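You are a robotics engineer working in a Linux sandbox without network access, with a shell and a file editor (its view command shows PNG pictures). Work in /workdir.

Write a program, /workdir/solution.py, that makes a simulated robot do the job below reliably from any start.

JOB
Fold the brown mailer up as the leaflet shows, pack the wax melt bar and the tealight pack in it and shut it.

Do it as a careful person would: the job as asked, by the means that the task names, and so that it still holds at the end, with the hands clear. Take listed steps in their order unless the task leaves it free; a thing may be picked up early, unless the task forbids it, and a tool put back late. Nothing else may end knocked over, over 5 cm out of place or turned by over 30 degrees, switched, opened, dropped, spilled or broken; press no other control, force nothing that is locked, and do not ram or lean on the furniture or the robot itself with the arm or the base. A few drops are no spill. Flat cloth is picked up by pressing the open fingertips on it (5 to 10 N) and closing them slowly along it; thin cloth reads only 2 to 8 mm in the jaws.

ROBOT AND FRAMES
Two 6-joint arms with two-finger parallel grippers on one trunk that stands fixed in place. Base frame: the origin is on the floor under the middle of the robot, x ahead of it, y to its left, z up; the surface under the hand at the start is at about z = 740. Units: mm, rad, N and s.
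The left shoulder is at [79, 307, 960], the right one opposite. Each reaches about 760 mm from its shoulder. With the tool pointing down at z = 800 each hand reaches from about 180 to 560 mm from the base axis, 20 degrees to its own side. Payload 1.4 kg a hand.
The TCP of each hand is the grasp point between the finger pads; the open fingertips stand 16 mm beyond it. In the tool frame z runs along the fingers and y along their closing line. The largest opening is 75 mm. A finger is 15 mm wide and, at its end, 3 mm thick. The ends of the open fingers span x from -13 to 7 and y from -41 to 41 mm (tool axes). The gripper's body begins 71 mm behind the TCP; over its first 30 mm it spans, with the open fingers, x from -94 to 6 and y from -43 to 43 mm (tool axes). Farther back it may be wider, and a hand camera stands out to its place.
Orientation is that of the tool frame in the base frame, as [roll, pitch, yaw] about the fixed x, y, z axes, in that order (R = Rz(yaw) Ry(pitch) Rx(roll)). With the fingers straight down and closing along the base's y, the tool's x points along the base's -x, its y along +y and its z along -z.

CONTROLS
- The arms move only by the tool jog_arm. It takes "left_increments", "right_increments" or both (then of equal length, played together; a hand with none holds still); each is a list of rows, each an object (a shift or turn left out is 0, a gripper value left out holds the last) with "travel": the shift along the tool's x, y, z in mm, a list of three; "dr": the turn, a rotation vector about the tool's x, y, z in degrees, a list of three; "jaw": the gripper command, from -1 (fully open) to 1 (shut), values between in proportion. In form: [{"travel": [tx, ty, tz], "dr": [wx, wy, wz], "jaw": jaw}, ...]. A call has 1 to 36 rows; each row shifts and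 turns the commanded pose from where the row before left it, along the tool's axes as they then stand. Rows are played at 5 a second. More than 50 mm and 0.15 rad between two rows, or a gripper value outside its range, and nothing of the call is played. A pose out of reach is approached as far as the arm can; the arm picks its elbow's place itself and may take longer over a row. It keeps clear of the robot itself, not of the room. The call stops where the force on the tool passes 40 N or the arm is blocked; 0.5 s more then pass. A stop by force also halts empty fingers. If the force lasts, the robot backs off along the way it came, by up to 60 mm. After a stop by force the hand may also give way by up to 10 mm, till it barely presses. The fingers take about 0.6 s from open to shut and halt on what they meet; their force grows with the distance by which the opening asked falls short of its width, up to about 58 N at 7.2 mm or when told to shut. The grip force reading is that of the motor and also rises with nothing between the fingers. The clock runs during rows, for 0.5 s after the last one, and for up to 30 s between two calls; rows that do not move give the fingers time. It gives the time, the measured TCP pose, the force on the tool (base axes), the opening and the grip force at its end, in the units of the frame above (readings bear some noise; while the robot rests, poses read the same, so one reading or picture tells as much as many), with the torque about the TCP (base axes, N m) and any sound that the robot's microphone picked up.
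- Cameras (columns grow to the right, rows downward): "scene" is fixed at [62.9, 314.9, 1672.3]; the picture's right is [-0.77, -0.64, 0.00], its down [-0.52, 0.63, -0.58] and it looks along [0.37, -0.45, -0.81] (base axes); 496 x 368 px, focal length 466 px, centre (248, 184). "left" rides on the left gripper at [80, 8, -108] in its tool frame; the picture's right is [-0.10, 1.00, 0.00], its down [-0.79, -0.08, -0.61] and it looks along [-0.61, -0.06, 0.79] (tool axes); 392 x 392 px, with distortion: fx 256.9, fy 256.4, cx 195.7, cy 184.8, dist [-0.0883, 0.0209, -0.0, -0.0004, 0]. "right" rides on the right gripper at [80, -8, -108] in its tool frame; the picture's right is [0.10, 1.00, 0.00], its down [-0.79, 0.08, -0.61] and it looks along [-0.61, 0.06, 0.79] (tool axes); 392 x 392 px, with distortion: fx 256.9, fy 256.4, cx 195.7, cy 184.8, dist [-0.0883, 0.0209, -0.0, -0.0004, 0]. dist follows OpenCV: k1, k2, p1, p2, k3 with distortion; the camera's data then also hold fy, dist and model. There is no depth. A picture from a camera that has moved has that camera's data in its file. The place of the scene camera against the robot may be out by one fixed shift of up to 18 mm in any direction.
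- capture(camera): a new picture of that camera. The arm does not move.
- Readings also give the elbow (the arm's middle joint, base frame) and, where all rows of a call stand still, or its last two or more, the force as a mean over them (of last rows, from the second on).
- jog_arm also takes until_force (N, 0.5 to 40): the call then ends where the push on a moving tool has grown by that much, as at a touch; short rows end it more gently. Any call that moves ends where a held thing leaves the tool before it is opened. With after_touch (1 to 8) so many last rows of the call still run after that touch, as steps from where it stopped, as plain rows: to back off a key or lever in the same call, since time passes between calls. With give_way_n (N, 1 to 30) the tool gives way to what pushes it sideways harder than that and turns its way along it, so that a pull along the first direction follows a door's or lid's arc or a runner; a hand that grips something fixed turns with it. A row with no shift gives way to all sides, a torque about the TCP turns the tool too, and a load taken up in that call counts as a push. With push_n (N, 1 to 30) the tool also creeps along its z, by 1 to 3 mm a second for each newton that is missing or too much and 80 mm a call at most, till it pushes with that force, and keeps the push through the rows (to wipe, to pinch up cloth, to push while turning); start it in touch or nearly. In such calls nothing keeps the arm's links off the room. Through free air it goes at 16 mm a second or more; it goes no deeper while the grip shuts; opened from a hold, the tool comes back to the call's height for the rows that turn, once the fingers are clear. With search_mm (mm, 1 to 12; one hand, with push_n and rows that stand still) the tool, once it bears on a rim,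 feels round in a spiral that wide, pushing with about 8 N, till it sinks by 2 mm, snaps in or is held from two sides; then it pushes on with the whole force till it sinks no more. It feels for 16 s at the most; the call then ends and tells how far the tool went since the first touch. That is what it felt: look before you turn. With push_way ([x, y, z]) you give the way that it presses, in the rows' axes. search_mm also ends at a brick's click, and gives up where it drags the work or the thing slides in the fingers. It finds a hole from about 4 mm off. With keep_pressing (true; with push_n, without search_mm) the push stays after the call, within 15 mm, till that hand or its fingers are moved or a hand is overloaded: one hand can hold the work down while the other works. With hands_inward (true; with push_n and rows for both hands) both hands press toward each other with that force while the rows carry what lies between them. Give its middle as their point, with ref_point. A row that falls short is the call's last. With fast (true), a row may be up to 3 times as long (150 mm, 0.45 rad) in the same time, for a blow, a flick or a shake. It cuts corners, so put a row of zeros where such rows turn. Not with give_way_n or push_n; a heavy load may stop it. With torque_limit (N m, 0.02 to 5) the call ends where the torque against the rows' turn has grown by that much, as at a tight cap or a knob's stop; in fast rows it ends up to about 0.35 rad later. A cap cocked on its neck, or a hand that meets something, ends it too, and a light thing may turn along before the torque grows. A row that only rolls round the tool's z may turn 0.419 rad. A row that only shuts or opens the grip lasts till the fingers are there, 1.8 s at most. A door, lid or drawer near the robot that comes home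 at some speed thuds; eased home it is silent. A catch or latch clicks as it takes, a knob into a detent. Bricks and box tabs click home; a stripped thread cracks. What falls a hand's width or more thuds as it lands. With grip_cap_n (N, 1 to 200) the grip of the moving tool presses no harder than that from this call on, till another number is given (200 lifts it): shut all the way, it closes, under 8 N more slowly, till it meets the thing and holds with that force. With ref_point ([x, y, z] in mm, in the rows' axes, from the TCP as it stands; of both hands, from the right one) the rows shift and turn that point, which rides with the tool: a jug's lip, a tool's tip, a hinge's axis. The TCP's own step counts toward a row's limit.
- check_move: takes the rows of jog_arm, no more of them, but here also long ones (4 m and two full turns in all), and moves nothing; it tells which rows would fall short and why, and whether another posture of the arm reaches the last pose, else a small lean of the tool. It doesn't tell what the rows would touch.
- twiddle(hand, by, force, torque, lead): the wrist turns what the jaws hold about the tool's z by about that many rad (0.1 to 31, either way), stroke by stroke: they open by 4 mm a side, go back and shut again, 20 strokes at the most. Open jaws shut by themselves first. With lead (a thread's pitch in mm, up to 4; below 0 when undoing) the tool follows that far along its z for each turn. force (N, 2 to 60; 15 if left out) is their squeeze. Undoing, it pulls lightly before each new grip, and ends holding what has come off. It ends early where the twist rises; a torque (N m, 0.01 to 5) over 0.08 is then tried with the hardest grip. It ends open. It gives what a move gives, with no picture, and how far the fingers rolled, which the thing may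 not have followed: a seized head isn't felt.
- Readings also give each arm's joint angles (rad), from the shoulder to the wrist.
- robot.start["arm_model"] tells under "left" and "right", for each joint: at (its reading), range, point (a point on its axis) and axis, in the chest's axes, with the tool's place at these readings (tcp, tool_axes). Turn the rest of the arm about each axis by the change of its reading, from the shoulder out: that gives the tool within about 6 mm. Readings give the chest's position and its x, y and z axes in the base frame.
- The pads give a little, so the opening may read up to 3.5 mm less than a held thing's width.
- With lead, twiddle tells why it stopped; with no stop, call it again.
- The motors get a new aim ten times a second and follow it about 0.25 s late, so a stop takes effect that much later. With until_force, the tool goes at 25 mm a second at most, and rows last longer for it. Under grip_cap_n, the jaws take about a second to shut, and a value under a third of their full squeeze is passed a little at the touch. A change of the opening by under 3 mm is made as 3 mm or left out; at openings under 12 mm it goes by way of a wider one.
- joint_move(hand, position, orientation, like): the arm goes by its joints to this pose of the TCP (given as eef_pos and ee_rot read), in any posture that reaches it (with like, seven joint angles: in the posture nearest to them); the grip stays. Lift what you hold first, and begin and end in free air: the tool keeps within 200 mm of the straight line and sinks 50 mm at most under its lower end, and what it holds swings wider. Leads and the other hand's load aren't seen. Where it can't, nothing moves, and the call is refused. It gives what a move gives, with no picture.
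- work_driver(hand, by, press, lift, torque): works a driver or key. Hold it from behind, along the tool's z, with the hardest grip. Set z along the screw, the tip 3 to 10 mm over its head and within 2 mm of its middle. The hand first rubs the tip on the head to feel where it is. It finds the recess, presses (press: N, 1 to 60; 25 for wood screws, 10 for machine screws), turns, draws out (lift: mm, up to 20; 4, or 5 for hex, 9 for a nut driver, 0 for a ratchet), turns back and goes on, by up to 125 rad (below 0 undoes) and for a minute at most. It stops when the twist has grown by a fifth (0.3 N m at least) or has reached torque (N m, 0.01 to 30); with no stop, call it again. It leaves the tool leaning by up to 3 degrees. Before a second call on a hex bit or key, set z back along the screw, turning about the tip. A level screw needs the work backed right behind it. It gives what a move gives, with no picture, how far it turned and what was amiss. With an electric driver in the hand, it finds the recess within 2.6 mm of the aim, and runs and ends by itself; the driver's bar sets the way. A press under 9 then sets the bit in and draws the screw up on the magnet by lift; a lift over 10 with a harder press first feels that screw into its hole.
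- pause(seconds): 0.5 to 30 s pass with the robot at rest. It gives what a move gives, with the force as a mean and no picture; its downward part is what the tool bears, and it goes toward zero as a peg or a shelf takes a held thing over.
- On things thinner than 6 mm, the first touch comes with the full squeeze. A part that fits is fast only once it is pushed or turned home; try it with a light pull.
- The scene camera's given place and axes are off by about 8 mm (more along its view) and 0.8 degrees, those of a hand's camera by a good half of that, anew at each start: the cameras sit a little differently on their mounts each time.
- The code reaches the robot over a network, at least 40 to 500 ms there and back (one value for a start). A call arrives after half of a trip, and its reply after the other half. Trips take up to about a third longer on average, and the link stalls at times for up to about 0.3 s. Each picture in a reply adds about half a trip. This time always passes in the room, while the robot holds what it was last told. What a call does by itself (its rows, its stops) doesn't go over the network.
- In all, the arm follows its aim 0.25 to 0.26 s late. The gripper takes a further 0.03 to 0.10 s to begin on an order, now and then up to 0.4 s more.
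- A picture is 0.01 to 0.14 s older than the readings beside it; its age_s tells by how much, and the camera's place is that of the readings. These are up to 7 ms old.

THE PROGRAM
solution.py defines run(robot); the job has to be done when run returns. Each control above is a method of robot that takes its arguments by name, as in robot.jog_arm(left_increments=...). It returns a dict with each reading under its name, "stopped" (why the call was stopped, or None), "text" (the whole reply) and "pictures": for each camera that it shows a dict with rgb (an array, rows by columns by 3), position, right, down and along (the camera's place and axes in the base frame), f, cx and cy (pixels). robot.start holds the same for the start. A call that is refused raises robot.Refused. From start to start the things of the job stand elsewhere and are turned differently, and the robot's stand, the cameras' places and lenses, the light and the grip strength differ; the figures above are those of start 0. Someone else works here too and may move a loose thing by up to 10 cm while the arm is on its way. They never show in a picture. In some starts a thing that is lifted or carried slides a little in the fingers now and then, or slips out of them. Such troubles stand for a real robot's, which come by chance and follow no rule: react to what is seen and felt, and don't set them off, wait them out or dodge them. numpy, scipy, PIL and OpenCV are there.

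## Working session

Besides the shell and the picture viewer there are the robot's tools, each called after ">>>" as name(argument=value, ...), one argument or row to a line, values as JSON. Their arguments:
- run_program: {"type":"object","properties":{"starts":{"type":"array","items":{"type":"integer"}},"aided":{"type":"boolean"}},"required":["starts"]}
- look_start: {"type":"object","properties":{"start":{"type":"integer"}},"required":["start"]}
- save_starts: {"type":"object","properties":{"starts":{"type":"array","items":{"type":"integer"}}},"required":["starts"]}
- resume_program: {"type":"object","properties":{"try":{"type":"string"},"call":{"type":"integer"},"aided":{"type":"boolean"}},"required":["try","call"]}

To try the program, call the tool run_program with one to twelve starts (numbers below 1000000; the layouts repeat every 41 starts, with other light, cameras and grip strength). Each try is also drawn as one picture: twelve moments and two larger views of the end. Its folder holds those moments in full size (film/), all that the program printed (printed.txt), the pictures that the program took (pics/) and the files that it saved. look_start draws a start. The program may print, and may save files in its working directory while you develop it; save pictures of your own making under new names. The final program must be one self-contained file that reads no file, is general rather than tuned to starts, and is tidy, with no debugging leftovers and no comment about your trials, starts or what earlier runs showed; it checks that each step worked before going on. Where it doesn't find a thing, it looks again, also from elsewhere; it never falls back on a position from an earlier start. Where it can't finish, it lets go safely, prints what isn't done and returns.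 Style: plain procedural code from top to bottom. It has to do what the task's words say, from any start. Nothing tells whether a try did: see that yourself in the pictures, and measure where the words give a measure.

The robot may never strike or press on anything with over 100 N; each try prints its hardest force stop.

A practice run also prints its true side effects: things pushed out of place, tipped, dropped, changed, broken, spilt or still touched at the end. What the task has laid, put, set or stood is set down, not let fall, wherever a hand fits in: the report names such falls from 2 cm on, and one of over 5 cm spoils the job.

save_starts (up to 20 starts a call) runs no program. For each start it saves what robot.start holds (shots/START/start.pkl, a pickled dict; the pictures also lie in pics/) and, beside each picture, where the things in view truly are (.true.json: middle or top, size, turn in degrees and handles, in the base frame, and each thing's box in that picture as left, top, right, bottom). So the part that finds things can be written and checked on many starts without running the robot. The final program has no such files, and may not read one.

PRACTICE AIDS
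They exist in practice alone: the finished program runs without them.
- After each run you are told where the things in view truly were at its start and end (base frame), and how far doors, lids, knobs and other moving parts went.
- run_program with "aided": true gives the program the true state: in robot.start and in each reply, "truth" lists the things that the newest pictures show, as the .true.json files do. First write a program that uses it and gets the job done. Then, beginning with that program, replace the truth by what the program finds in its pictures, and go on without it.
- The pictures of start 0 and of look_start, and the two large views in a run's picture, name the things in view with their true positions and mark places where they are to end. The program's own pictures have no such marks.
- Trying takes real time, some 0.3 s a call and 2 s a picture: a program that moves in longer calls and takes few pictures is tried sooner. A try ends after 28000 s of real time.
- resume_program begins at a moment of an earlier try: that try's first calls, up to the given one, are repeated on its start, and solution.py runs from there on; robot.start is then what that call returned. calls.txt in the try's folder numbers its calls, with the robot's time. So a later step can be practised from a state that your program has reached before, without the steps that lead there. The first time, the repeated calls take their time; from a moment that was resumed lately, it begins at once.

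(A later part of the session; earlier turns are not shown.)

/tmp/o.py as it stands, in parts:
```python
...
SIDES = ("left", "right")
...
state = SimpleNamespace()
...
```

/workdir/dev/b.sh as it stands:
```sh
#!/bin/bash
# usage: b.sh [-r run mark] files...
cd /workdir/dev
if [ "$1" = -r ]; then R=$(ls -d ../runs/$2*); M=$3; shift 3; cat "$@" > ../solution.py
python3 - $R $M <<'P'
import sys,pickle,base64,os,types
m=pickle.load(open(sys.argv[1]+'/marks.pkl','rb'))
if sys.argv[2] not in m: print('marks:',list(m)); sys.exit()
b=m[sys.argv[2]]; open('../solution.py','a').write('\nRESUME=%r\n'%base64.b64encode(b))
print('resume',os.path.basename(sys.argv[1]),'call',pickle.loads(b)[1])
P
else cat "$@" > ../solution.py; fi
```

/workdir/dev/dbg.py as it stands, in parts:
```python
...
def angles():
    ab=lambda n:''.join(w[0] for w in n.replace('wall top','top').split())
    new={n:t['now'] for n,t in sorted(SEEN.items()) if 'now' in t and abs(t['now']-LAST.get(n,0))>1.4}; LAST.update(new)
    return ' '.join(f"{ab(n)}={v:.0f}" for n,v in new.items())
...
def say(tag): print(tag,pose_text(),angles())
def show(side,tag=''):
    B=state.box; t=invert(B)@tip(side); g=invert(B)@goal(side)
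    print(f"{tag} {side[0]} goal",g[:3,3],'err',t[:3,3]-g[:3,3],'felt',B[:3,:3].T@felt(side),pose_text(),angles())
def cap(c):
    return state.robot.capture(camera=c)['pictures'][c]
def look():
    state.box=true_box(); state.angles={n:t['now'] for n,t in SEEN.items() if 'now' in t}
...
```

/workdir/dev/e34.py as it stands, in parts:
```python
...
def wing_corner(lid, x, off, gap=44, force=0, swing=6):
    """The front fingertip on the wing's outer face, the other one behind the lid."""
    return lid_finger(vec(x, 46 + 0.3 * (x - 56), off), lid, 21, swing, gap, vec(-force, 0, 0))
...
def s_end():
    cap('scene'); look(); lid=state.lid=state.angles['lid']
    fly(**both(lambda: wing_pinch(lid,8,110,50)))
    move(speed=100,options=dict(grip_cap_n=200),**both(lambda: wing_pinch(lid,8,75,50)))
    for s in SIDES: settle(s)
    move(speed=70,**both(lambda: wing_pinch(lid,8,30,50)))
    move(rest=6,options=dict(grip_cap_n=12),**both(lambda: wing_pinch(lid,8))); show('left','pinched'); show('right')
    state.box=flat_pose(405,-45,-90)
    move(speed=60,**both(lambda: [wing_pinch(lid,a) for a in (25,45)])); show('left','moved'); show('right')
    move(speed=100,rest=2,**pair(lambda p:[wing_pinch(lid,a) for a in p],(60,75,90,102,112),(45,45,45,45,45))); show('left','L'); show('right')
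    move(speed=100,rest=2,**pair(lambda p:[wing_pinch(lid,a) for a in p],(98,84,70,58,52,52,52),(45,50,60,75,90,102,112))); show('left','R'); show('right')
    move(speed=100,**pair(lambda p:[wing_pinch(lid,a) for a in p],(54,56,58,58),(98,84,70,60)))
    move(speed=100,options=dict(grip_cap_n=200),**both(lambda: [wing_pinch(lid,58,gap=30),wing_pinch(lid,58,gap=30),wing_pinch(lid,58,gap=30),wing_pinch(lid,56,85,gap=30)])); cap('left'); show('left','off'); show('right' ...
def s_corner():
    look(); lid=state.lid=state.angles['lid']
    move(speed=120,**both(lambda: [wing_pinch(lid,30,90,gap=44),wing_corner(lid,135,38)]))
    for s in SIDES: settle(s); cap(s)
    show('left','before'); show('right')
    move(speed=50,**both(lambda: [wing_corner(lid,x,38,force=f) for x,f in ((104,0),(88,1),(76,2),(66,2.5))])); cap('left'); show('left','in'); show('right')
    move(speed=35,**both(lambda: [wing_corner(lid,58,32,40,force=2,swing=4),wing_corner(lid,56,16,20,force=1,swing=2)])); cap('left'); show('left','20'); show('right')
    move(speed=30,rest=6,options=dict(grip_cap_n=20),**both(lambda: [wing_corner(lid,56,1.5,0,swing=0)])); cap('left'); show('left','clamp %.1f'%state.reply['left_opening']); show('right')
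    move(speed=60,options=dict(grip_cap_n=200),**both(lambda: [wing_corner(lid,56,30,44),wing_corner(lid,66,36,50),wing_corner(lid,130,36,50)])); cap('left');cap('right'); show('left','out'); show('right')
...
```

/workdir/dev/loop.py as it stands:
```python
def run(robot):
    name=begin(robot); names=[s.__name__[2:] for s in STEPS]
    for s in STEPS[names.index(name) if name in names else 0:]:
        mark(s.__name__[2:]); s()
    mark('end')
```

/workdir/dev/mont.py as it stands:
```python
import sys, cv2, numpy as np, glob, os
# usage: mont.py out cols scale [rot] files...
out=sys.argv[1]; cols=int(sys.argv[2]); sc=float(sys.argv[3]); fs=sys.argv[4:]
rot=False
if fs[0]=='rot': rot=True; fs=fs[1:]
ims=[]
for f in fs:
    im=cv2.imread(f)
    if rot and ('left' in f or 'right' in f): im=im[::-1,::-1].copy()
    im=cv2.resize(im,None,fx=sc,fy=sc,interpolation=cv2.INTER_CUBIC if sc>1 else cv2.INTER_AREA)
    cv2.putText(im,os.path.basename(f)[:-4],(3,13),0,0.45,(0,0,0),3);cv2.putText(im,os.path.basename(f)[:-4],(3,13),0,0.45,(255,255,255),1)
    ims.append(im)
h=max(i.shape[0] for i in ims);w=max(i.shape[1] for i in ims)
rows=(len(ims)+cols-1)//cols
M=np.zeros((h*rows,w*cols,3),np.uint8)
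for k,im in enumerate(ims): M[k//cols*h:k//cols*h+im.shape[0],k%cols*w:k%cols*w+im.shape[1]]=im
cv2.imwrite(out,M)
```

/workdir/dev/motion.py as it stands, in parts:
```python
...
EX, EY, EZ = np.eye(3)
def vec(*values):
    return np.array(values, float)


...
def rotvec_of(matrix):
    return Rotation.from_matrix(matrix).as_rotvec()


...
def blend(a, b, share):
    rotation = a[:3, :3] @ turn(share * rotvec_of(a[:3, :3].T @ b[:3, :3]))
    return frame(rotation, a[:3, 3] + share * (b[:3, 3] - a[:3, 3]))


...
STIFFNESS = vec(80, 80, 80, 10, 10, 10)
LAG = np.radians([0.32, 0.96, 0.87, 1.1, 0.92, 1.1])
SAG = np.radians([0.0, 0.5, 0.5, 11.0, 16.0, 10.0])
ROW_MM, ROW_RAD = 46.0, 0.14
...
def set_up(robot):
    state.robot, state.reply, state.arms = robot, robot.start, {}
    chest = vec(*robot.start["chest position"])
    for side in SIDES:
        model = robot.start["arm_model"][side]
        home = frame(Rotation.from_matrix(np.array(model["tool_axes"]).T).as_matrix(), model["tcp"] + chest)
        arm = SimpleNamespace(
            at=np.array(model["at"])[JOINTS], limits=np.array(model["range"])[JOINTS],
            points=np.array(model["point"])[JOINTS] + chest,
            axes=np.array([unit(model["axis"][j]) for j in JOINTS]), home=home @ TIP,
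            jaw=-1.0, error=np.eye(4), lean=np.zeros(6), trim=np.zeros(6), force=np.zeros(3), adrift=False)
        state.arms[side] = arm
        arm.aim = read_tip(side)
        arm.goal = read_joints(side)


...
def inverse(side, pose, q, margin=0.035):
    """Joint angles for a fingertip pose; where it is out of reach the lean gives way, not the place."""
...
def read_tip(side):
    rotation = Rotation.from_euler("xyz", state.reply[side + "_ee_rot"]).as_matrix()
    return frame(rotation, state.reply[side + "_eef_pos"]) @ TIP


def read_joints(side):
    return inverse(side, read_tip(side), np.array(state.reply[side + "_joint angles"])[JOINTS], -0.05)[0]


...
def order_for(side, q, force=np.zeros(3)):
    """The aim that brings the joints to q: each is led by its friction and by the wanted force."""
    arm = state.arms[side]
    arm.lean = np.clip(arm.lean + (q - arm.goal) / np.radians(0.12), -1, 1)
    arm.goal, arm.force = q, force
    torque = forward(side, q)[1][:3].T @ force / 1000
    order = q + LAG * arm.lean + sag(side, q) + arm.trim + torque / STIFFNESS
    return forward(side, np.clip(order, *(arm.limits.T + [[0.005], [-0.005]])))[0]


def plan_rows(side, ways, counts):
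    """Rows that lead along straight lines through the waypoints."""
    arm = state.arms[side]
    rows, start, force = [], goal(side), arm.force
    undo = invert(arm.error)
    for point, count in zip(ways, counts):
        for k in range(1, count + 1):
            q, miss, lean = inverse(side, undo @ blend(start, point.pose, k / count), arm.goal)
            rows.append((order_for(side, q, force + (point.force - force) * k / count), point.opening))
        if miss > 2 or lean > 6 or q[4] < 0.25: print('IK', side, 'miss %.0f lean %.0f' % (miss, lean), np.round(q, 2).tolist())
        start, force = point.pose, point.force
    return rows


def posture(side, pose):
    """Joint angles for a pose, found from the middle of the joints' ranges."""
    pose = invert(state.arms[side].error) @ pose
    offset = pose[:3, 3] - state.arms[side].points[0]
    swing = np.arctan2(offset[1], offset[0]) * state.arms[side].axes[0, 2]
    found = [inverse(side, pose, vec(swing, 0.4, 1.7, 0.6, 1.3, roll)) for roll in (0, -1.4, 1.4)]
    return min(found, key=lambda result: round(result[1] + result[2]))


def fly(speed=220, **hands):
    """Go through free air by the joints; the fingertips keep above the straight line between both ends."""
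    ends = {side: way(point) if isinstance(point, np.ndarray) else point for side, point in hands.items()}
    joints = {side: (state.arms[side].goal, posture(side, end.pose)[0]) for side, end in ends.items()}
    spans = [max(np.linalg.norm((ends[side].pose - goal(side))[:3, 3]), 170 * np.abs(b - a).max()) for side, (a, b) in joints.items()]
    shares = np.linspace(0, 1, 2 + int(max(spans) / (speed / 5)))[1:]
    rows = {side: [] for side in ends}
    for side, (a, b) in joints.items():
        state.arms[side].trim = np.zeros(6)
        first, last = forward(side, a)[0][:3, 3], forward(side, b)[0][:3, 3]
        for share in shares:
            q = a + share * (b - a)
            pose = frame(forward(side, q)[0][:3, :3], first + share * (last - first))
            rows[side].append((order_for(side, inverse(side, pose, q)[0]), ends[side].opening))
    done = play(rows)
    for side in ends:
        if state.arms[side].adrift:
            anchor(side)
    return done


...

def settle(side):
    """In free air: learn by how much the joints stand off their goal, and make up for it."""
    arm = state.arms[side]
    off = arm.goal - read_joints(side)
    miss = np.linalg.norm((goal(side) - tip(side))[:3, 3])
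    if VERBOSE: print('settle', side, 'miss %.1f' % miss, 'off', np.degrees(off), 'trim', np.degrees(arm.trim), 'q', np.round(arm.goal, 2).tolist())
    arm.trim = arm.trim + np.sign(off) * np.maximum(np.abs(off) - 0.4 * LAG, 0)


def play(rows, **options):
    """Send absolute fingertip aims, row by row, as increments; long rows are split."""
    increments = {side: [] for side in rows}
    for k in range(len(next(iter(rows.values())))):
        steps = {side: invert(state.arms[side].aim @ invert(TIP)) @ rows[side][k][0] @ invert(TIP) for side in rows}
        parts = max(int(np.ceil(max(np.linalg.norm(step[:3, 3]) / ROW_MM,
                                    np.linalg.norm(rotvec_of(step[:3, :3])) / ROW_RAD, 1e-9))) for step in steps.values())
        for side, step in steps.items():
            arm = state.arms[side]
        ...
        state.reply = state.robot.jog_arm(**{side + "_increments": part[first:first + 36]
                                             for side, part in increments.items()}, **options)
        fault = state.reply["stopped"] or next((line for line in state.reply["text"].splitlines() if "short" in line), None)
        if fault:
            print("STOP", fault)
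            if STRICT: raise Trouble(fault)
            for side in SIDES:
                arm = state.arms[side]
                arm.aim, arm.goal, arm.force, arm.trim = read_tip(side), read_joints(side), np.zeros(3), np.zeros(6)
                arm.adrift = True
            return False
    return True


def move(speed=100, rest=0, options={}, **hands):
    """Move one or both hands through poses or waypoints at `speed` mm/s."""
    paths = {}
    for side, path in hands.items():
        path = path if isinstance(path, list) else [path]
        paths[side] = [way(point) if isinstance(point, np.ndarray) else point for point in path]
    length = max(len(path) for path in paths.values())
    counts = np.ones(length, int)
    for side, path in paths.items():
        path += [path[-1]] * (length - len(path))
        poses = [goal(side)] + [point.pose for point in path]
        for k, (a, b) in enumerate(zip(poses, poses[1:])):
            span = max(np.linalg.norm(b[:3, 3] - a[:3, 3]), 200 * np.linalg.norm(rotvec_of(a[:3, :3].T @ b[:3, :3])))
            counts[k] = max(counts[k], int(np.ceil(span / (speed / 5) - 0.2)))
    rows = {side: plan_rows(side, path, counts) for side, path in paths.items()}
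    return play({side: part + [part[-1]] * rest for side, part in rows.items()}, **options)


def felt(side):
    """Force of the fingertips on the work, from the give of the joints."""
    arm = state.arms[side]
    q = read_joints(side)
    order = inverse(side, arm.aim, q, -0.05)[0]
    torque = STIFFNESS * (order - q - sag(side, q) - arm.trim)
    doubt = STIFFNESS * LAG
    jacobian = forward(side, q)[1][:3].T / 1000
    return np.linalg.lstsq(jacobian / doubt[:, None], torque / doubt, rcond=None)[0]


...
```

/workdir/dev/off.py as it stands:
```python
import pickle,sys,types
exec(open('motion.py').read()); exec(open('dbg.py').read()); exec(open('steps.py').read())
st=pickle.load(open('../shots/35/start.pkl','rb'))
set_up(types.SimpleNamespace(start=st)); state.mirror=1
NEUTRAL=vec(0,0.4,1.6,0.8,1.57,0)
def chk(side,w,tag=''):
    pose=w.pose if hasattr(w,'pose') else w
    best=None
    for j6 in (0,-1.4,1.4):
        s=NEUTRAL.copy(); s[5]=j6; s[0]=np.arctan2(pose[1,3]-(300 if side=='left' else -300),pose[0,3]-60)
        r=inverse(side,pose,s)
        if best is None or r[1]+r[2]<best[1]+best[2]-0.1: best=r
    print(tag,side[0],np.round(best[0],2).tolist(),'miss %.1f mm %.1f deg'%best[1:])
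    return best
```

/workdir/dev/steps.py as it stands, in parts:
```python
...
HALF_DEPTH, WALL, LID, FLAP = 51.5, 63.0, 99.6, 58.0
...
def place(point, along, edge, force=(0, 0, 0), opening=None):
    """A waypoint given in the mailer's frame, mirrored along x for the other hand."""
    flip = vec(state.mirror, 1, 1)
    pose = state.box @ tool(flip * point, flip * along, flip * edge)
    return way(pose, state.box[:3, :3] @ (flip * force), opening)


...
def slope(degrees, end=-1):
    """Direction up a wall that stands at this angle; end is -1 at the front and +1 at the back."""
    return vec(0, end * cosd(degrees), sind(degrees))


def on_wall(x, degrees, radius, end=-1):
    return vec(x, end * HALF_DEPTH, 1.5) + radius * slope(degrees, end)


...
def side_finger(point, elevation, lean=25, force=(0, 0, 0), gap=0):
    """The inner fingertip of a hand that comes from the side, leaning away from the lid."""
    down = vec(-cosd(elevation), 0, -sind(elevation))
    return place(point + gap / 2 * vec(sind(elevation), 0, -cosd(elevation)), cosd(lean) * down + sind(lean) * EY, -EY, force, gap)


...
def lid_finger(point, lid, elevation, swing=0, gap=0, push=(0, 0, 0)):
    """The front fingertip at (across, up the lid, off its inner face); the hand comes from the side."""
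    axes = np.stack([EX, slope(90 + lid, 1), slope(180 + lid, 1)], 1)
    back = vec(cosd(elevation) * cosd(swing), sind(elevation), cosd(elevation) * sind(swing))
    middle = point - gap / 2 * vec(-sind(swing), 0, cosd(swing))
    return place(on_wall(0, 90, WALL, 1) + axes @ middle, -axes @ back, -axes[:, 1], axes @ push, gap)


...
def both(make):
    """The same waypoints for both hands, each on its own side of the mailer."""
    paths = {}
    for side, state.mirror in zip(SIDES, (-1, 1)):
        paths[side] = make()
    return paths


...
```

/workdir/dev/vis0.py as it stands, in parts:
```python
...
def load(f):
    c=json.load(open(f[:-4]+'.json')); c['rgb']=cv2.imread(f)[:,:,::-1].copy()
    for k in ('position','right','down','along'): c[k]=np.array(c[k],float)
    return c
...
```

>>> run_program(
  starts=[35,3],
  aided=true,
)

```text
start 35: the program ran to its end; ended at 174 s after 110 calls; force stops 0; side effects: none; picture: runs/076_start35/film.png
truly, at the start (base frame, mm): brown mailer middle [486.0, 11.0, 741.0], turned -92.0 degrees; wax melt bar middle [470.0, 294.0, 749.0], turned -107.0 degrees; brown mailer inside top [490.0, 10.0, 743.0], turned -92.0 degrees; tealight pack middle [482.0, -339.0, 749.0], turned -95.0 degrees; brown mailer left front ear middle [407.0, 120.0, 741.0], turned to -0.0 degrees (shut 90.0, open 0.0); brown mailer front wall middle [403.0, 13.0, 741.0], turned to 0.0 degrees (shut 90.0, open 0.0); brown mailer left outer wall middle [489.0, 130.0, 741.0], turned to -0.0 degrees (shut 90.0, open 0.0); brown mailer left wall top middle [490.0, 165.0, 741.0], turned to -0.0 degrees (shut 90.0, open 0.0); brown mailer left inner wall middle [491.0, 199.0, 741.0], turned to -0.0 degrees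 (shut 90.0, open 0.0); brown mailer right front ear middle [401.0, -95.0, 741.0], turned to -0.0 degrees (shut 90.0, open 0.0); brown mailer left back ear middle [570.0, 116.0, 741.0], turned to 0.0 degrees (shut 90.0, open 0.0); brown mailer back wall middle [569.0, 8.0, 741.0], turned to -0.0 degrees (shut 90.0, open 0.0); brown mailer right outer wall middle [482.0, -109.0, 741.0], turned to -0.0 degrees (shut 90.0, open 0.0); brown mailer right wall top middle [481.0, -144.0, 741.0], turned to -0.0 degrees (shut 90.0, open 0.0); brown mailer right back ear middle [564.0, -99.0, 741.0], turned to 0.0 degrees (shut 90.0, open 0.0); brown mailer right inner wall middle [480.0, -178.0, 741.0], turned to -0.0 degrees (shut 90.0, open 0.0)
truly, at the end (base frame, mm): brown mailer middle [486.0, 11.0, 741.0], turned -92.0 degrees; wax melt bar middle [470.0, 294.0, 749.0], turned -107.0 degrees; brown mailer inside top [490.0, 10.0, 743.0], turned -92.0 degrees; tealight pack middle [482.0, -339.0, 749.0], turned -95.0 degrees; brown mailer left front ear middle [407.0, 120.0, 741.0], turned to -0.0 degrees (shut 90.0, open 0.0); brown mailer right inner wall middle [480.0, -178.0, 741.0], turned to -0.0 degrees (shut 90.0, open 0.0); brown mailer right wall top middle [481.0, -144.0, 741.0], turned to -0.0 degrees (shut 90.0, open 0.0); brown mailer right front ear middle [401.0, -95.0, 741.0], turned to -0.0 degrees (shut 90.0, open 0.0); brown mailer left wall top middle [490.0, 165.0, 741.0], turned to -0.0 degrees (shut 90.0, open 0.0); brown mailer right outer wall middle [482.0, -109.0, 741.0], turned to -0.0 degrees (shut 90.0, open 0.0); brown mailer left outer wall middle [489.0, 130.0, 741.0], turned to -0.0 degrees (shut 90.0, open 0.0); brown mailer left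 inner wall middle [491.0, 199.0, 741.0], turned to -0.0 degrees (shut 90.0, open 0.0); brown mailer front wall middle [403.0, 13.0, 741.0], turned to 0.0 degrees (shut 90.0, open 0.0); brown mailer right back ear middle [564.0, -99.0, 741.0], turned to 0.0 degrees (shut 90.0, open 0.0); brown mailer left back ear middle [570.0, 116.0, 741.0], turned to 0.0 degrees (shut 90.0, open 0.0); brown mailer back wall middle [569.0, 8.0, 741.0], turned to -0.0 degrees (shut 90.0, open 0.0)
truly, parts that move: brown mailer left front ear turns from 90 (shut) to 0 (open) degrees: -0 at the start, -0 to -0 on the way, -0 at the end; brown mailer front wall turns from 90 (shut) to 0 (open) degrees: 0 at the start, 0 to 0 on the way, 0 at the end; brown mailer left outer wall turns from 90 (shut) to 0 (open) degrees: -0 at the start, -0 to -0 on the way, -0 at the end; brown mailer left wall top turns from 90 (shut) to 0 (open) degrees: -0 at the start, -0 to -0 on the way, -0 at the end; brown mailer left inner wall turns from 90 (shut) to 0 (open) degrees: -0 at the start, -0 to -0 on the way, -0 at the end; brown mailer right front ear turns from 90 (shut) to 0 (open) degrees: -0 at the start, -0 to -0 on the way, -0 at the end; brown mailer left back ear turns from 90 (shut) to 0 (open) degrees: 0 at the start, 0 to 0 on the way, 0 at the end; brown mailer back wall turns from 90 (shut) to 0 (open) degrees: -0 at the start, -0 to -0 on the way, -0 at the end

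start 3: the program ran to its end; ended at 152 s after 110 calls; force stops 0; side effects: none; picture: runs/076_start3/film.png
truly, at the start (base frame, mm): brown mailer middle [396.0, -69.0, 741.0], turned -105.0 degrees; wax melt bar middle [384.0, 268.0, 749.0], turned -115.0 degrees; brown mailer inside top [400.0, -70.0, 743.0], turned -105.0 degrees; tealight pack middle [397.0, -419.0, 749.0], turned -85.0 degrees; brown mailer right inner wall middle [346.0, -251.0, 741.0], turned to -0.0 degrees (shut 90.0, open 0.0); brown mailer right wall top middle [355.0, -218.0, 741.0], turned to -0.0 degrees (shut 90.0, open 0.0); brown mailer right outer wall middle [364.0, -185.0, 741.0], turned to -0.0 degrees (shut 90.0, open 0.0); brown mailer right front ear middle [289.0, -151.0, 741.0], turned to -0.0 degrees (shut 90.0, open 0.0); brown mailer right back ear middle [446.0, -194.0, 741.0], turned to 0.0 degrees (shut 90.0, open 0.0); brown mailer left front ear middle [346.0, 56.0, 741.0], turned to -0.0 degrees (shut 90.0, open 0.0); brown mailer right lid wing middle [528.0, -209.0, 741.0], turned to 0.0 degrees (shut 90.0, open 0.0); brown mailer front wall middle [316.0, -47.0, 741.0], turned to 0.0 degrees (shut 90.0, open 0.0); brown mailer back wall middle [476.0, -91.0, 741.0], turned to -0.0 degrees (shut 90.0, open 0.0); brown mailer left outer wall middle [428.0, 47.0, 741.0], turned to -0.0 degrees (shut 90.0, open 0.0); brown mailer left wall top middle [437.0, 80.0, 741.0], turned to -0.0 degrees (shut 90.0, open 0.0); brown mailer left inner wall middle [446.0, 113.0, 741.0], turned to -0.0 degrees (shut 90.0, open 0.0)
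truly, at the end (base frame, mm): brown mailer middle [396.0, -69.0, 741.0], turned -105.0 degrees; wax melt bar middle [384.0, 268.0, 749.0], turned -115.0 degrees; brown mailer inside top [400.0, -70.0, 743.0], turned -105.0 degrees; tealight pack middle [397.0, -419.0, 749.0], turned -85.0 degrees; brown mailer right back ear middle [446.0, -194.0, 741.0], turned to 0.0 degrees (shut 90.0, open 0.0); brown mailer right outer wall middle [364.0, -185.0, 741.0], turned to -0.0 degrees (shut 90.0, open 0.0); brown mailer left inner wall middle [446.0, 113.0, 741.0], turned to -0.0 degrees (shut 90.0, open 0.0); brown mailer back wall middle [476.0, -91.0, 741.0], turned to -0.0 degrees (shut 90.0, open 0.0); brown mailer right wall top middle [355.0, -218.0, 741.0], turned to -0.0 degrees (shut 90.0, open 0.0); brown mailer left wall top middle [437.0, 80.0, 741.0], turned to -0.0 degrees (shut 90.0, open 0.0); brown mailer right lid wing middle [528.0, -209.0, 741.0], turned to 0.0 degrees (shut 90.0, open 0.0); brown mailer right inner wall middle [346.0, -251.0, 741.0], turned to -0.0 degrees (shut 90.0, open 0.0); brown mailer left outer wall middle [428.0, 47.0, 741.0], turned to -0.0 degrees (shut 90.0, open 0.0); brown mailer right front ear middle [289.0, -151.0, 741.0], turned to -0.0 degrees (shut 90.0, open 0.0); brown mailer left front ear middle [346.0, 56.0, 741.0], turned to -0.0 degrees (shut 90.0, open 0.0); brown mailer lid middle [555.0, -112.0, 741.0], turned to -0.0 degrees (shut 90.0, open 0.0)
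truly, parts that move: brown mailer right inner wall turns from 90 (shut) to 0 (open) degrees: -0 at the start, -0 to -0 on the way, -0 at the end; brown mailer right wall top turns from 90 (shut) to 0 (open) degrees: -0 at the start, -0 to -0 on the way, -0 at the end; brown mailer right outer wall turns from 90 (shut) to 0 (open) degrees: -0 at the start, -0 to -0 on the way, -0 at the end; brown mailer right front ear turns from 90 (shut) to 0 (open) degrees: -0 at the start, -0 to -0 on the way, -0 at the end; brown mailer right back ear turns from 90 (shut) to 0 (open) degrees: 0 at the start, 0 to 0 on the way, 0 at the end; brown mailer left front ear turns from 90 (shut) to 0 (open) degrees: -0 at the start, -0 to -0 on the way, -0 at the end; brown mailer right lid wing turns from 90 (shut) to 0 (open) degrees: 0 at the start, 0 to 0 on the way, 0 at the end; brown mailer front wall turns from 90 (shut) to 0 (open) degrees: 0 at the start, 0 to 0 on the way, 0 at the end
```

```bash
cd /workdir/dev; cat > t8.py <<'E'
exec(open('off.py').read())
np.set_printoptions(precision=2)
for r in ('076_start35','076_start3'):
    log,arms=pickle.load(open(f'../runs/{r}/cal.pkl','rb')); state.arms=arms
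    for side in SIDES:
        L=[l for l in log if l[0]==side]
        print(r,side)
        for tag in ('fly','fast','ease','slow','wait'):
            M=[l for l in L if l[1]==tag]
            e=np.array([l[8]-l[7] for l in M]); D=np.degrees([l[3]-l[2] for l in M]); ln=np.array([l[4] for l in M])
            print('  ',tag,'mean',e.mean(0),'sd',e.std(0),'over',(D*ln).mean(0),'bias',D.mean(0),'sd',D.std(0))
E
python3 t8.py
```

```text
076_start35 left
   fly mean [-0.89 -1.53  1.21] sd [2.21 1.31 2.59] over [ 0.06  0.01  0.15  0.08 -0.16 -0.06] bias [ 0.14 -0.14  0.09 -0.08 -0.18 -0.06] sd [0.12 0.26 0.17 0.44 0.25 0.54]
   fast mean [ 1.34 -0.69  2.04] sd [2.58 1.79 3.53] over [ 0.12  0.1   0.26 -0.15 -0.16  0.04] bias [-0.   -0.03 -0.06 -0.43 -0.32  0.11] sd [0.29 0.37 0.47 0.77 0.38 0.51]
   ease mean [ 0.44 -0.46  1.43] sd [2.18 0.6  1.67] over [-0.03 -0.23 -0.04  0.3   0.1   0.37] bias [-0.07 -0.09  0.09 -0.22 -0.35 -0.07] sd [0.08 0.33 0.31 0.5  0.21 0.41]
   slow mean [ 0.79 -0.83  1.78] sd [2.01 0.96 2.01] over [-0.01 -0.13  0.05  0.14  0.01  0.34] bias [ 0.01 -0.04 -0.03 -0.21 -0.32  0.04] sd [0.14 0.3  0.34 0.54 0.3  0.45]
   wait mean [ 0.47 -0.93  1.46] sd [2.48 0.83 2.11] over [ 0.   -0.14  0.01  0.49  0.19  0.55] bias [-0.03 -0.    0.03 -0.23 -0.4  -0.06] sd [0.15 0.37 0.38 0.74 0.3  0.61]
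076_start35 right
   fly mean [-0.76  1.38  1.06] sd [2.43 1.21 2.86] over [ 0.05 -0.35  0.04  0.31 -0.42 -0.09] bias [ 0.01 -0.12  0.31 -0.53 -0.44 -0.08] sd [0.17 0.48 0.26 0.39 0.38 0.53]
   fast mean [0.69 0.6  1.96] sd [3.59 2.37 3.22] over [ 0.17 -0.13  0.01 -0.41 -0.2   0.02] bias [-0.08 -0.14  0.2  -0.5  -0.46 -0.05] sd [0.31 0.43 0.67 0.8  0.44 0.46]
   ease mean [0.68 0.08 0.91] sd [1.56 1.09 2.25] over [-0.02 -0.21 -0.04 -0.02  0.03  0.33] bias [-0.11  0.06  0.05 -0.26 -0.42 -0.21] sd [0.21 0.39 0.43 0.53 0.39 0.46]
   slow mean [0.61 0.31 1.86] sd [1.5  1.08 2.18] over [ 0.05 -0.24  0.05  0.14 -0.06  0.33] bias [-0.1  -0.06  0.03 -0.21 -0.47 -0.13] sd [0.17 0.4  0.33 0.63 0.38 0.47]
   wait mean [ 0.42 -0.35  1.15] sd [1.08 0.87 2.01] over [ 0.07 -0.22  0.03  0.2   0.08  0.61] bias [-0.17  0.04 -0.09  0.11 -0.45 -0.4 ] sd [0.19 0.42 0.36 0.66 0.4  0.61]
076_start3 left
   fly mean [-1.67 -0.31  0.67] sd [2.77 3.3  2.99] over [ 0.14 -0.13  0.07 -0.58 -0.73  0.01] bias [-0.11 -0.2   0.11  0.33 -0.16 -0.33] sd [0.17 0.27 0.25 0.64 0.82 0.48]
   fast mean [ 0.26 -0.39  1.98] sd [2.75 1.6  3.36] over [ 0.17 -0.02  0.04 -0.21 -0.12  0.02] bias [-0.06 -0.17  0.12 -0.28 -0.39 -0.05] sd [0.2  0.32 0.38 0.58 0.35 0.34]
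   ease mean [-0.24 -0.6   1.23] sd [1.65 0.53 1.9 ] over [ 0.01 -0.17  0.17  0.15  0.18  0.43] bias [-0.04 -0.15  0.26 -0.36 -0.37 -0.01] sd [0.08 0.27 0.23 0.45 0.3  0.53]
   slow mean [ 0.02 -0.38  1.47] sd [1.61 0.56 1.97] over [ 0.03 -0.11  0.08  0.09  0.1   0.32] bias [-0.06 -0.11  0.13 -0.19 -0.38 -0.08] sd [0.1  0.3  0.27 0.53 0.31 0.41]
   wait mean [-0.46 -0.49  1.19] sd [2.05 0.73 1.99] over [ 0.06 -0.04  0.31  0.39  0.33  0.55] bias [-0.07 -0.1   0.18 -0.12 -0.42 -0.18] sd [0.11 0.16 0.35 0.61 0.35 0.6 ]
076_start3 right
   fly mean [-0.44  1.1   0.92] sd [2.56 2.83 2.84] over [ 0.09 -0.2   0.09  0.14 -0.69 -0.08] bias [-0.01 -0.29  0.26 -0.39 -0.17  0.  ] sd [0.12 0.34 0.31 0.64 0.79 0.67]
   fast mean [1.23 0.46 2.49] sd [3.7  1.97 3.34] over [ 0.14 -0.02  0.15 -0.49 -0.12  0.08] bias [-0.05 -0.08 -0.1  -0.24 -0.33  0.1 ] sd [0.2  0.29 0.32 0.76 0.48 0.49]
   ease mean [0.62 0.49 0.96] sd [1.1  0.54 2.1 ] over [ 0.   -0.18  0.05  0.17  0.11  0.51] bias [-0.02  0.02  0.05 -0.27 -0.34 -0.13] sd [0.08 0.3  0.21 0.46 0.36 0.54]
   slow mean [0.57 0.57 1.74] sd [1.31 0.61 2.08] over [ 0.04 -0.25 -0.04 -0.04  0.05  0.51] bias [-0.05 -0.1   0.12 -0.33 -0.38  0.12] sd [0.08 0.41 0.32 0.34 0.38 0.61]
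   wait mean [0.6  0.41 1.28] sd [1.04 0.5  1.95] over [ 0.06 -0.22  0.03  0.17  0.18  0.58] bias [-0.04 -0.    0.01 -0.19 -0.36 -0.13] sd [0.08 0.33 0.21 0.4  0.44 0.61]
```

```bash
cd /workdir/dev; python3 - <<'E'
s=open('motion.py').read()
s=s.replace("LAG = np.radians([0.32, 0.96, 0.87, 1.1, 0.92, 1.1])","LAG = np.radians([0.31, 1.08, 0.85, 1.0, 0.87, 0.8])")
s=s.replace("SAG = np.radians([0.0, 0.5, 0.5, 11.0, 16.0, 10.0])","SAG = np.radians([0.0, 0.5, 0.5, 10.0, 13.0, 10.0])")
s=s.replace('''def plan_rows(side, ways, counts):''','''def plan_rows(side, ways, shares):''')
s=s.replace('''    for point, count in zip(ways, counts):
        for k in range(1, count + 1):
            q, miss, lean = inverse(side, undo @ blend(start, point.pose, k / count), arm.goal)
            rows.append((order_for(side, q, force + (point.force - force) * k / count), point.opening))''','''    for point, part in zip(ways, shares):
        for share in part:
            q, miss, lean = inverse(side, undo @ blend(start, point.pose, share), arm.goal)
            rows.append((order_for(side, q, force + (point.force - force) * share), point.opening))''')
s=s.replace('''def posture(side, pose):''','''def spread(span, speed, last):
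    """Shares of a stretch at the ends of its rows; a last stretch slows down, so that the arm does not overshoot."""
    brake = [mm for mm in (12.0, 3.0) if last and mm < 0.6 * min(span, speed / 5)]
    cruise = 1 - max(brake, default=0) / max(span, 1e-6)
    count = max(1, int(np.ceil(cruise * span / (speed / 5) - 0.2)))
    return list(np.linspace(0, cruise, count + 1)[1:]) + [1 - mm / span for mm in brake[1:]] + [1.0] * bool(brake)


def posture(side, pose):''')
s=s.replace('''    shares = np.linspace(0, 1, 2 + int(max(spans) / (speed / 5)))[1:]
''','''    shares = spread(max(spans), speed, True)
''')
s=s.replace('''    counts = np.ones(length, int)
''','''    spans = np.zeros(length)
''')
s=s.replace('''            span = max(np.linalg.norm(b[:3, 3] - a[:3, 3]), 200 * np.linalg.norm(rotvec_of(a[:3, :3].T @ b[:3, :3])))
            counts[k] = max(counts[k], int(np.ceil(span / (speed / 5) - 0.2)))
    rows = {side: plan_rows(side, path, counts) for side, path in paths.items()}''','''            spans[k] = max(spans[k], np.linalg.norm(b[:3, 3] - a[:3, 3]), 200 * np.linalg.norm(rotvec_of(a[:3, :3].T @ b[:3, :3])))
    shares = [spread(span, speed, k == length - 1) for k, span in enumerate(spans)]
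    rows = {side: plan_rows(side, path, shares) for side, path in paths.items()}''')
i=s.index('def settle(side):'); j=s.index('def play(')
s=s[:i]+s[j:]
s=s.replace(" + arm.trim","").replace(" - arm.trim","").replace("        state.arms[side].trim = np.zeros(6)\n","").replace(", trim=np.zeros(6)","")
s=s.replace("arm.aim, arm.goal, arm.force, arm.trim = read_tip(side), read_joints(side), np.zeros(3), np.zeros(6)","arm.aim, arm.goal, arm.force = read_tip(side), read_joints(side), np.zeros(3)")
open('motion.py','w').write(s)
s=open('e34.py').read()
s=s.replace("    for s in SIDES: settle(s)\n","").replace("settle(s); ","")
s=s.replace("wing_corner(lid,135,38)","wing_corner(lid,135,29)").replace("[wing_corner(lid,x,38,force=f) for x,f in ((104,0),(88,1),(76,2),(66,2.5))]","[wing_corner(lid,x,w,50,force=f) for x,w,f in ((100,29,0),(86,30,1),(76,31,2),(67,31,2.5))]").replace("wing_corner(lid,58,32,40,force=2,swing=4)","wing_corner(lid,58,29,40,force=2,swing=4)")
open('e34.py','w').write(s)
E
grep -n trim motion.py; ./b.sh -r 075 corner motion.py dbg.py steps.py main.py e34.py loop.py
```

```text
resume 075_start35 call 274
```

>>> resume_program(
  try="075_start35",
  call=274,
  aided=true,
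)

```text
start 35: the program ran to its end; ended at 559 s after 12 calls; force stops 0; side effects: none; picture: runs/077_start35/film.png
truly, at the start (base frame, mm): brown mailer middle [486.0, 11.0, 741.0], turned -92.0 degrees; wax melt bar middle [470.0, 294.0, 749.0], turned -107.0 degrees; brown mailer inside top [490.0, 10.0, 743.0], turned -92.0 degrees; tealight pack middle [482.0, -339.0, 749.0], turned -95.0 degrees; brown mailer left front ear middle [407.0, 120.0, 741.0], turned to -0.0 degrees (shut 90.0, open 0.0); brown mailer front wall middle [403.0, 13.0, 741.0], turned to 0.0 degrees (shut 90.0, open 0.0); brown mailer left outer wall middle [489.0, 130.0, 741.0], turned to -0.0 degrees (shut 90.0, open 0.0); brown mailer left wall top middle [490.0, 165.0, 741.0], turned to -0.0 degrees (shut 90.0, open 0.0); brown mailer left inner wall middle [491.0, 199.0, 741.0], turned to -0.0 degrees (shut 90.0, open 0.0); brown mailer right front ear middle [401.0, -95.0, 741.0], turned to -0.0 degrees (shut 90.0, open 0.0); brown mailer left back ear middle [570.0, 116.0, 741.0], turned to 0.0 degrees (shut 90.0, open 0.0); brown mailer back wall middle [569.0, 8.0, 741.0], turned to -0.0 degrees (shut 90.0, open 0.0); brown mailer right outer wall middle [482.0, -109.0, 741.0], turned to -0.0 degrees (shut 90.0, open 0.0); brown mailer right wall top middle [481.0, -144.0, 741.0], turned to -0.0 degrees (shut 90.0, open 0.0); brown mailer right back ear middle [564.0, -99.0, 741.0], turned to 0.0 degrees (shut 90.0, open 0.0); brown mailer right inner wall middle [480.0, -178.0, 741.0], turned to -0.0 degrees (shut 90.0, open 0.0)
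truly, at the end (base frame, mm): brown mailer middle [412.0, -53.0, 741.0], turned -89.0 degrees; wax melt bar middle [404.0, -50.0, 771.0], turned -101.0 degrees; tealight pack middle [413.0, -49.0, 752.0], turned -88.0 degrees; brown mailer right lid wing middle [458.0, -127.0, 859.0], turned to 94.1 degrees (shut 90.0, open 0.0); brown mailer left lid wing middle [455.0, 23.0, 859.0], turned to 94.2 degrees (shut 90.0, open 0.0); brown mailer left wall top middle [409.0, 32.0, 805.0], turned to 80.3 degrees (shut 90.0, open 0.0); brown mailer right wall top middle [414.0, -138.0, 805.0], turned to 79.9 degrees (shut 90.0, open 0.0); brown mailer left outer wall middle [409.0, 36.0, 773.0], turned to 89.6 degrees (shut 90.0, open 0.0); brown mailer left inner wall middle [410.0, 28.0, 775.0], turned to 99.0 degrees (shut 90.0, open 0.0); brown mailer right outer wall middle [414.0, -141.0, 773.0], turned to 89.6 degrees (shut 90.0, open 0.0); brown mailer right inner wall middle [413.0, -134.0, 775.0], turned to 99.3 degrees (shut 90.0, open 0.0); brown mailer lid middle [478.0, -51.0, 852.0], turned to -18.6 degrees (shut 90.0, open 0.0); brown mailer tuck flap middle [475.0, -51.0, 920.0], turned to 61.5 degrees (shut 90.0, open 0.0); brown mailer left front ear middle [380.0, 31.0, 772.0], turned to 89.5 degrees (shut 90.0, open 0.0); brown mailer right front ear middle [384.0, -139.0, 772.0], turned to 89.5 degrees (shut 90.0, open 0.0); brown mailer back wall middle [463.0, -52.0, 773.0], turned to 90.3 degrees (shut 90.0, open 0.0)
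truly, parts that move: brown mailer left front ear turns from 90 (shut) to 0 (open) degrees: -0 at the start, -0 to 89.5 on the way, 89.5 at the end; brown mailer front wall turns from 90 (shut) to 0 (open) degrees: 0 at the start, 0 to 89.4 on the way, 89.4 at the end; brown mailer left outer wall turns from 90 (shut) to 0 (open) degrees: -0 at the start, -0 to 89.6 on the way, 89.6 at the end; brown mailer left wall top turns from 90 (shut) to 0 (open) degrees: -0 at the start, -0 to 80.3 on the way, 80.3 at the end; brown mailer left inner wall turns from 90 (shut) to 0 (open) degrees: -0 at the start, -0 to 99 on the way, 99 at the end; brown mailer right front ear turns from 90 (shut) to 0 (open) degrees: -0 at the start, -0 to 89.5 on the way, 89.5 at the end; brown mailer left back ear turns from 90 (shut) to 0 (open) degrees: 0 at the start, 0 to 0 on the way, 0 at the end; brown mailer back wall turns from 90 (shut) to 0 (open) degrees: -0 at the start, -0 to 90.4 on the way, 90.3 at the end
before l goal [-137.3   69.2  132.3] err [1.3 1.1 2.1] felt [-1.3 -1.2  1. ] [407 -48 741 y-90 t0] bw=90 fw=89 lbe=90 lfe=90 liw=99 llw=58 low=90 lt=80 l=-20 rbe=90 rfe=90 riw=99 rlw=56 row=90 rt=80 tf=62
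 r goal [137.3  69.2 132.3] err [-0.4 -0.7  1.5] felt [-0.5 -0.8 -0.3] [407 -48 741 y-90 t0] 
in l goal [-69.6  63.  112.8] err [ 5.6 -2.2  7.1] felt [ 2.5  0.4 -2.5] [415 -50 741 y-90 t0] llw=109 l=-23 rlw=116
 r goal [ 69.6  63.  112.8] err [-4.9 -4.2 -1. ] felt [-2.2  0.7  0. ] [415 -50 741 y-90 t0] 
20 l goal [-56.3  62.  109.7] err [-1.5  1.8  3.7] felt [ 2.5 -1.  -1.3] [413 -53 742 y-88 t0] llw=140 l=-17 rlw=148
 r goal [ 56.3  62.  109.7] err [ 2.9 -0.   3.2] felt [-3.3 -0.1 -0.6] [413 -53 742 y-88 t0] 
clamp 4.2 l goal [-56.   66.2 108.1] err [-1.8  2.   3.4] felt [-0.6 -0.9  0.4] [411 -53 742 y-89 t0] llw=172 rlw=172
 r goal [ 56.   66.2 108.1] err [ 1.9 -1.4  4.2] felt [-1.7  0.7 -0.6] [411 -53 742 y-89 t0] 
out l goal [-132.6   65.   132.3] err [ 0.2 -3.7 -6.1] felt [-2.  -1.4  1.4] [412 -53 741 y-89 t0] llw=94 l=-19 rlw=94
 r goal [132.6  65.  132.3] err [-0.9  0.6  5.4] felt [ 1.1 -0.3 -0.7] [412 -53 741 y-89 t0]
```

```bash
cd /workdir/dev; cat > e36.py <<'E'
STRICT=False
def on_lid(x, lid, up, off=0.0):
    return on_wall(x, 90, WALL, 1) + up * slope(90 + lid, 1) + off * slope(lid, 1)
def on_flap(x, lid, flap, radius, off=0.0):
    return on_lid(x, lid, LID) + radius * slope(90 + lid + flap, 1) + off * slope(lid + flap, 1)
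def flap_finger(lid, flap, off=5, force=0, radius=36):
    state.mirror = 1
    ahead = np.interp(lid + flap, (60, 170), (0.1, 0.62))
    return place(on_flap(8, lid, flap, radius, off), -vec(0.5, -ahead, 0.72), -EY, -force * slope(lid + flap, 1), 0)
def lid_pusher(lid, up=55, off=5, force=0):
    state.mirror = -1
    return place(on_lid(12, lid, up, off), -vec(0.62, -0.05, 0.75), -EY, -force * slope(lid, 1), 0)
def s_end():
    cap('scene'); look(); lid=state.angles['lid']; f=state.angles['tuck flap']
    move(speed=150,**both(lambda: lid_finger(vec(170,110,30),lid,30,0,0)))
    fly(right=flap_finger(lid,f,40),left=side_finger(vec(130,20,190),50) if (setattr(state,'mirror',-1) or 1) else 0); cap('left'); show('right','above')
    move(speed=60,right=[flap_finger(lid,f)]+[flap_finger(a,b,force=1) for a,b in ((0,f+6),(15,f+10),(30,f+15),(38,f+20))]); cap('left'); show('right','38')
def s_tuck():
    move(speed=100,left=[lid_pusher(38,off=40),lid_pusher(38,off=12)]); move(speed=40,left=lid_pusher(38)); cap('left'); show('left','on lid')
    for a,b in ((40,95),(43,107),(47,117),(55,117),(63,115)):
        move(speed=40,left=lid_pusher(a,force=1.5),right=flap_finger(a,b,force=(b-60)/20)); cap('right'); show('left',str((a,b))); show('right')
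    move(speed=60,left=lid_pusher(66,force=2),right=[flap_finger(63,115,25),flap_finger(63,115,70,radius=0)]); cap('right'); show('left','off')
    move(speed=40,rest=3,left=[lid_pusher(a,u,force=F) for a,u,F in ((75,55,2),(85,55,3),(91,55,8))]); cap('right'); show('left','pressed')
    move(speed=40,left=[lid_pusher(90),lid_pusher(90,off=60)]); cap('right'); show('left','free')
    state.robot.pause(seconds=10); cap('left'); cap('right'); say('later')
STEPS=[s_end,s_tuck]
E
./b.sh -r 077 end motion.py dbg.py steps.py main.py e36.py loop.py
```

```text
resume 077_start35 call 286
```

>>> resume_program(
  try="077_start35",
  call=286,
  aided=true,
)

```text
start 35: the program ran to its end; ended at 602 s after 28 calls; force stops 0; side effects: none; picture: runs/078_start35/film.png
truly, at the start (base frame, mm): brown mailer middle [486.0, 11.0, 741.0], turned -92.0 degrees; wax melt bar middle [470.0, 294.0, 749.0], turned -107.0 degrees; brown mailer inside top [490.0, 10.0, 743.0], turned -92.0 degrees; tealight pack middle [482.0, -339.0, 749.0], turned -95.0 degrees; brown mailer left front ear middle [407.0, 120.0, 741.0], turned to -0.0 degrees (shut 90.0, open 0.0); brown mailer front wall middle [403.0, 13.0, 741.0], turned to 0.0 degrees (shut 90.0, open 0.0); brown mailer left outer wall middle [489.0, 130.0, 741.0], turned to -0.0 degrees (shut 90.0, open 0.0); brown mailer left wall top middle [490.0, 165.0, 741.0], turned to -0.0 degrees (shut 90.0, open 0.0); brown mailer left inner wall middle [491.0, 199.0, 741.0], turned to -0.0 degrees (shut 90.0, open 0.0); brown mailer right front ear middle [401.0, -95.0, 741.0], turned to -0.0 degrees (shut 90.0, open 0.0); brown mailer left back ear middle [570.0, 116.0, 741.0], turned to 0.0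 degrees (shut 90.0, open 0.0); brown mailer back wall middle [569.0, 8.0, 741.0], turned to -0.0 degrees (shut 90.0, open 0.0); brown mailer right outer wall middle [482.0, -109.0, 741.0], turned to -0.0 degrees (shut 90.0, open 0.0); brown mailer right wall top middle [481.0, -144.0, 741.0], turned to -0.0 degrees (shut 90.0, open 0.0); brown mailer right back ear middle [564.0, -99.0, 741.0], turned to 0.0 degrees (shut 90.0, open 0.0); brown mailer right inner wall middle [480.0, -178.0, 741.0], turned to -0.0 degrees (shut 90.0, open 0.0)
truly, at the end (base frame, mm): brown mailer middle [347.0, -55.0, 741.0], turned -81.0 degrees; wax melt bar middle [344.0, -52.0, 771.0], turned -95.0 degrees; tealight pack middle [352.0, -50.0, 752.0], turned -81.0 degrees; brown mailer lid middle [381.0, -49.0, 852.0], turned to 17.3 degrees (shut 90.0, open 0.0); brown mailer tuck flap middle [338.0, -56.0, 898.0], turned to 72.9 degrees (shut 90.0, open 0.0); brown mailer left lid wing middle [348.0, 22.0, 845.0], turned to 93.9 degrees (shut 90.0, open 0.0); brown mailer front wall middle [296.0, -63.0, 773.0], turned to 89.5 degrees (shut 90.0, open 0.0); brown mailer right lid wing middle [371.0, -127.0, 845.0], turned to 93.7 degrees (shut 90.0, open 0.0); brown mailer back wall middle [397.0, -47.0, 773.0], turned to 91.0 degrees (shut 90.0, open 0.0); brown mailer right wall top middle [360.0, -139.0, 805.0], turned to 80.0 degrees (shut 90.0, open 0.0); brown mailer left wall top middle [333.0, 29.0, 805.0], turned to 80.2 degrees (shut 90.0, open 0.0); brown mailer right inner wall middle [360.0, -135.0, 775.0], turned to 99.3 degrees (shut 90.0, open 0.0); brown mailer left inner wall middle [334.0, 26.0, 775.0], turned to 99.0 degrees (shut 90.0, open 0.0); brown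 mailer right outer wall middle [361.0, -142.0, 773.0], turned to 89.6 degrees (shut 90.0, open 0.0); brown mailer left outer wall middle [333.0, 33.0, 773.0], turned to 89.6 degrees (shut 90.0, open 0.0)
truly, parts that move: brown mailer left front ear turns from 90 (shut) to 0 (open) degrees: -0 at the start, -0 to 89.5 on the way, 89.5 at the end; brown mailer front wall turns from 90 (shut) to 0 (open) degrees: 0 at the start, 0 to 89.5 on the way, 89.5 at the end; brown mailer left outer wall turns from 90 (shut) to 0 (open) degrees: -0 at the start, -0 to 89.6 on the way, 89.6 at the end; brown mailer left wall top turns from 90 (shut) to 0 (open) degrees: -0 at the start, -0 to 80.3 on the way, 80.2 at the end; brown mailer left inner wall turns from 90 (shut) to 0 (open) degrees: -0 at the start, -0 to 99 on the way, 99 at the end; brown mailer right front ear turns from 90 (shut) to 0 (open) degrees: -0 at the start, -0 to 89.5 on the way, 89.5 at the end; brown mailer left back ear turns from 90 (shut) to 0 (open) degrees: 0 at the start, 0 to 89.5 on the way, 89.5 at the end; brown mailer back wall turns from 90 (shut) to 0 (open) degrees: -0 at the start, -0 to 91.2 on the way, 91 at the end
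IK right miss 0 lean 8 [-0.13, 0.78, 1.14, 1.5, 0.57, -1.61]
above r goal [  8.   88.1 212.5] err [-0.8  2.1 -3.5] felt [-1.1  0.6 -1.8] [412 -53 741 y-89 t0] bw=90 fw=89 lbe=90 lfe=90 liw=99 llw=94 low=90 lt=80 l=-19 rbe=90 rfe=90 riw=99 rlw=94 row=90 rt=80 tf=62
38 r goal [  8.  -43.6 129.6] err [-0.8  7.3  4.6] felt [-2.2  1.4 -3.7] [412 -53 741 y-89 t0] l=21 tf=94
on lid l goal [-12.   21.6 110.9] err [ 2.5 12.6  3.7] felt [ 1.2 -1.  -2. ] [410 -53 741 y-88 t0] l=23
(40, 95) l goal [-12.   20.  109.8] err [ 2.6 10.   2.3] felt [ 0.5 -2.2 -2.4] [410 -53 741 y-88 t0] l=28 tf=100
 r goal [  8.  -41.5 118.9] err [-1.1  3.1  3.9] felt [-3.7  4.  -6.4] [410 -53 741 y-88 t0] 
(43, 107) l goal [-12.   17.6 108.1] err [ 2.8 10.5  2.9] felt [ 0.8 -1.9 -2.4] [410 -53 741 y-88 t0] l=30 tf=113
 r goal [  8.  -38.8 108.7] err [-1.   5.3  3.6] felt [-5.5  6.2 -9. ] [410 -53 741 y-88 t0] 
(47, 117) l goal [-12.   14.7 105.7] err [ 2.9 10.9  3.7] felt [ 0.6 -2.  -2.5] [410 -53 741 y-88 t0] l=33 tf=122
 r goal [  8.  -36.1  99.2] err [-1.   6.3  4.6] felt [-6.1  7.7 -9.7] [410 -53 741 y-88 t0] 
(55, 117) l goal [-12.    9.3 100.1] err [ 2.7 15.3  8.8] felt [ 1.4 -2.1 -3.8] [410 -53 741 y-88 t0] l=34 tf=124
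 r goal [  8.  -40.   86.7] err [-1.5  7.5  6.7] felt [-5.4  7.2 -8.3] [410 -53 741 y-88 t0] 
(63, 115) l goal [-12.    4.8  93.9] err [ 4.2 17.5 11. ] felt [ 1.6 -1.9 -4.3] [409 -53 741 y-88 t0] l=39
 r goal [  8.  -43.5  73.9] err [-0.8  8.1  5.1] felt [-3.6  5.3 -5.3] [409 -53 741 y-88 t0] 
off l goal [-12.    3.3  91.4] err [3.1 5.6 3.3] felt [ 0.  -1.2 -2.2] [376 -53 741 y-86 t0] l=24 tf=73
pressed l goal [-12.   -3.6  68.5] err [-16.9  -5.3 -32.5] felt [ 0.8 -0.6 -4.2] [348 -54 741 y-81 t0] l=18
free l goal [-12.   -3.5 124.5] err [-1.7  0.4 -5.5] felt [-1.2 -1.   1.9] [347 -55 741 y-81 t0] 
later [347 -55 741 y-81 t0]
```

```bash
cd /workdir/dev; cat ../runs/078*/printed.txt | head -12; python3 mont.py ../v/m.png 5 0.7 rot $(ls ../runs/078*/pics/*.png | tail -13)
```

```text
IK right miss 0 lean 8 [-0.13, 0.78, 1.14, 1.5, 0.57, -1.61]
above r goal [  8.   88.1 212.5] err [-0.8  2.1 -3.5] felt [-1.1  0.6 -1.8] [412 -53 741 y-89 t0] bw=90 fw=89 lbe=90 lfe=90 liw=99 llw=94 low=90 lt=80 l=-19 rbe=90 rfe=90 riw=99 rlw=94 row=90 rt=80 tf=62
38 r goal [  8.  -43.6 129.6] err [-0.8  7.3  4.6] felt [-2.2  1.4 -3.7] [412 -53 741 y-89 t0] l=21 tf=94
on lid l goal [-12.   21.6 110.9] err [ 2.5 12.6  3.7] felt [ 1.2 -1.  -2. ] [410 -53 741 y-88 t0] l=23
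(40, 95) l goal [-12.   20.  109.8] err [ 2.6 10.   2.3] felt [ 0.5 -2.2 -2.4] [410 -53 741 y-88 t0] l=28 tf=100
 r goal [  8.  -41.5 118.9] err [-1.1  3.1  3.9] felt [-3.7  4.  -6.4] [410 -53 741 y-88 t0] 
(43, 107) l goal [-12.   17.6 108.1] err [ 2.8 10.5  2.9] felt [ 0.8 -1.9 -2.4] [410 -53 741 y-88 t0] l=30 tf=113
 r goal [  8.  -38.8 108.7] err [-1.   5.3  3.6] felt [-5.5  6.2 -9. ] [410 -53 741 y-88 t0] 
(47, 117) l goal [-12.   14.7 105.7] err [ 2.9 10.9  3.7] felt [ 0.6 -2.  -2.5] [410 -53 741 y-88 t0] l=33 tf=122
 r goal [  8.  -36.1  99.2] err [-1.   6.3  4.6] felt [-6.1  7.7 -9.7] [410 -53 741 y-88 t0] 
(55, 117) l goal [-12.    9.3 100.1] err [ 2.7 15.3  8.8] felt [ 1.4 -2.1 -3.8] [410 -53 741 y-88 t0] l=34 tf=124
 r goal [  8.  -40.   86.7] err [-1.5  7.5  6.7] felt [-5.4  7.2 -8.3] [410 -53 741 y-88 t0] 
```

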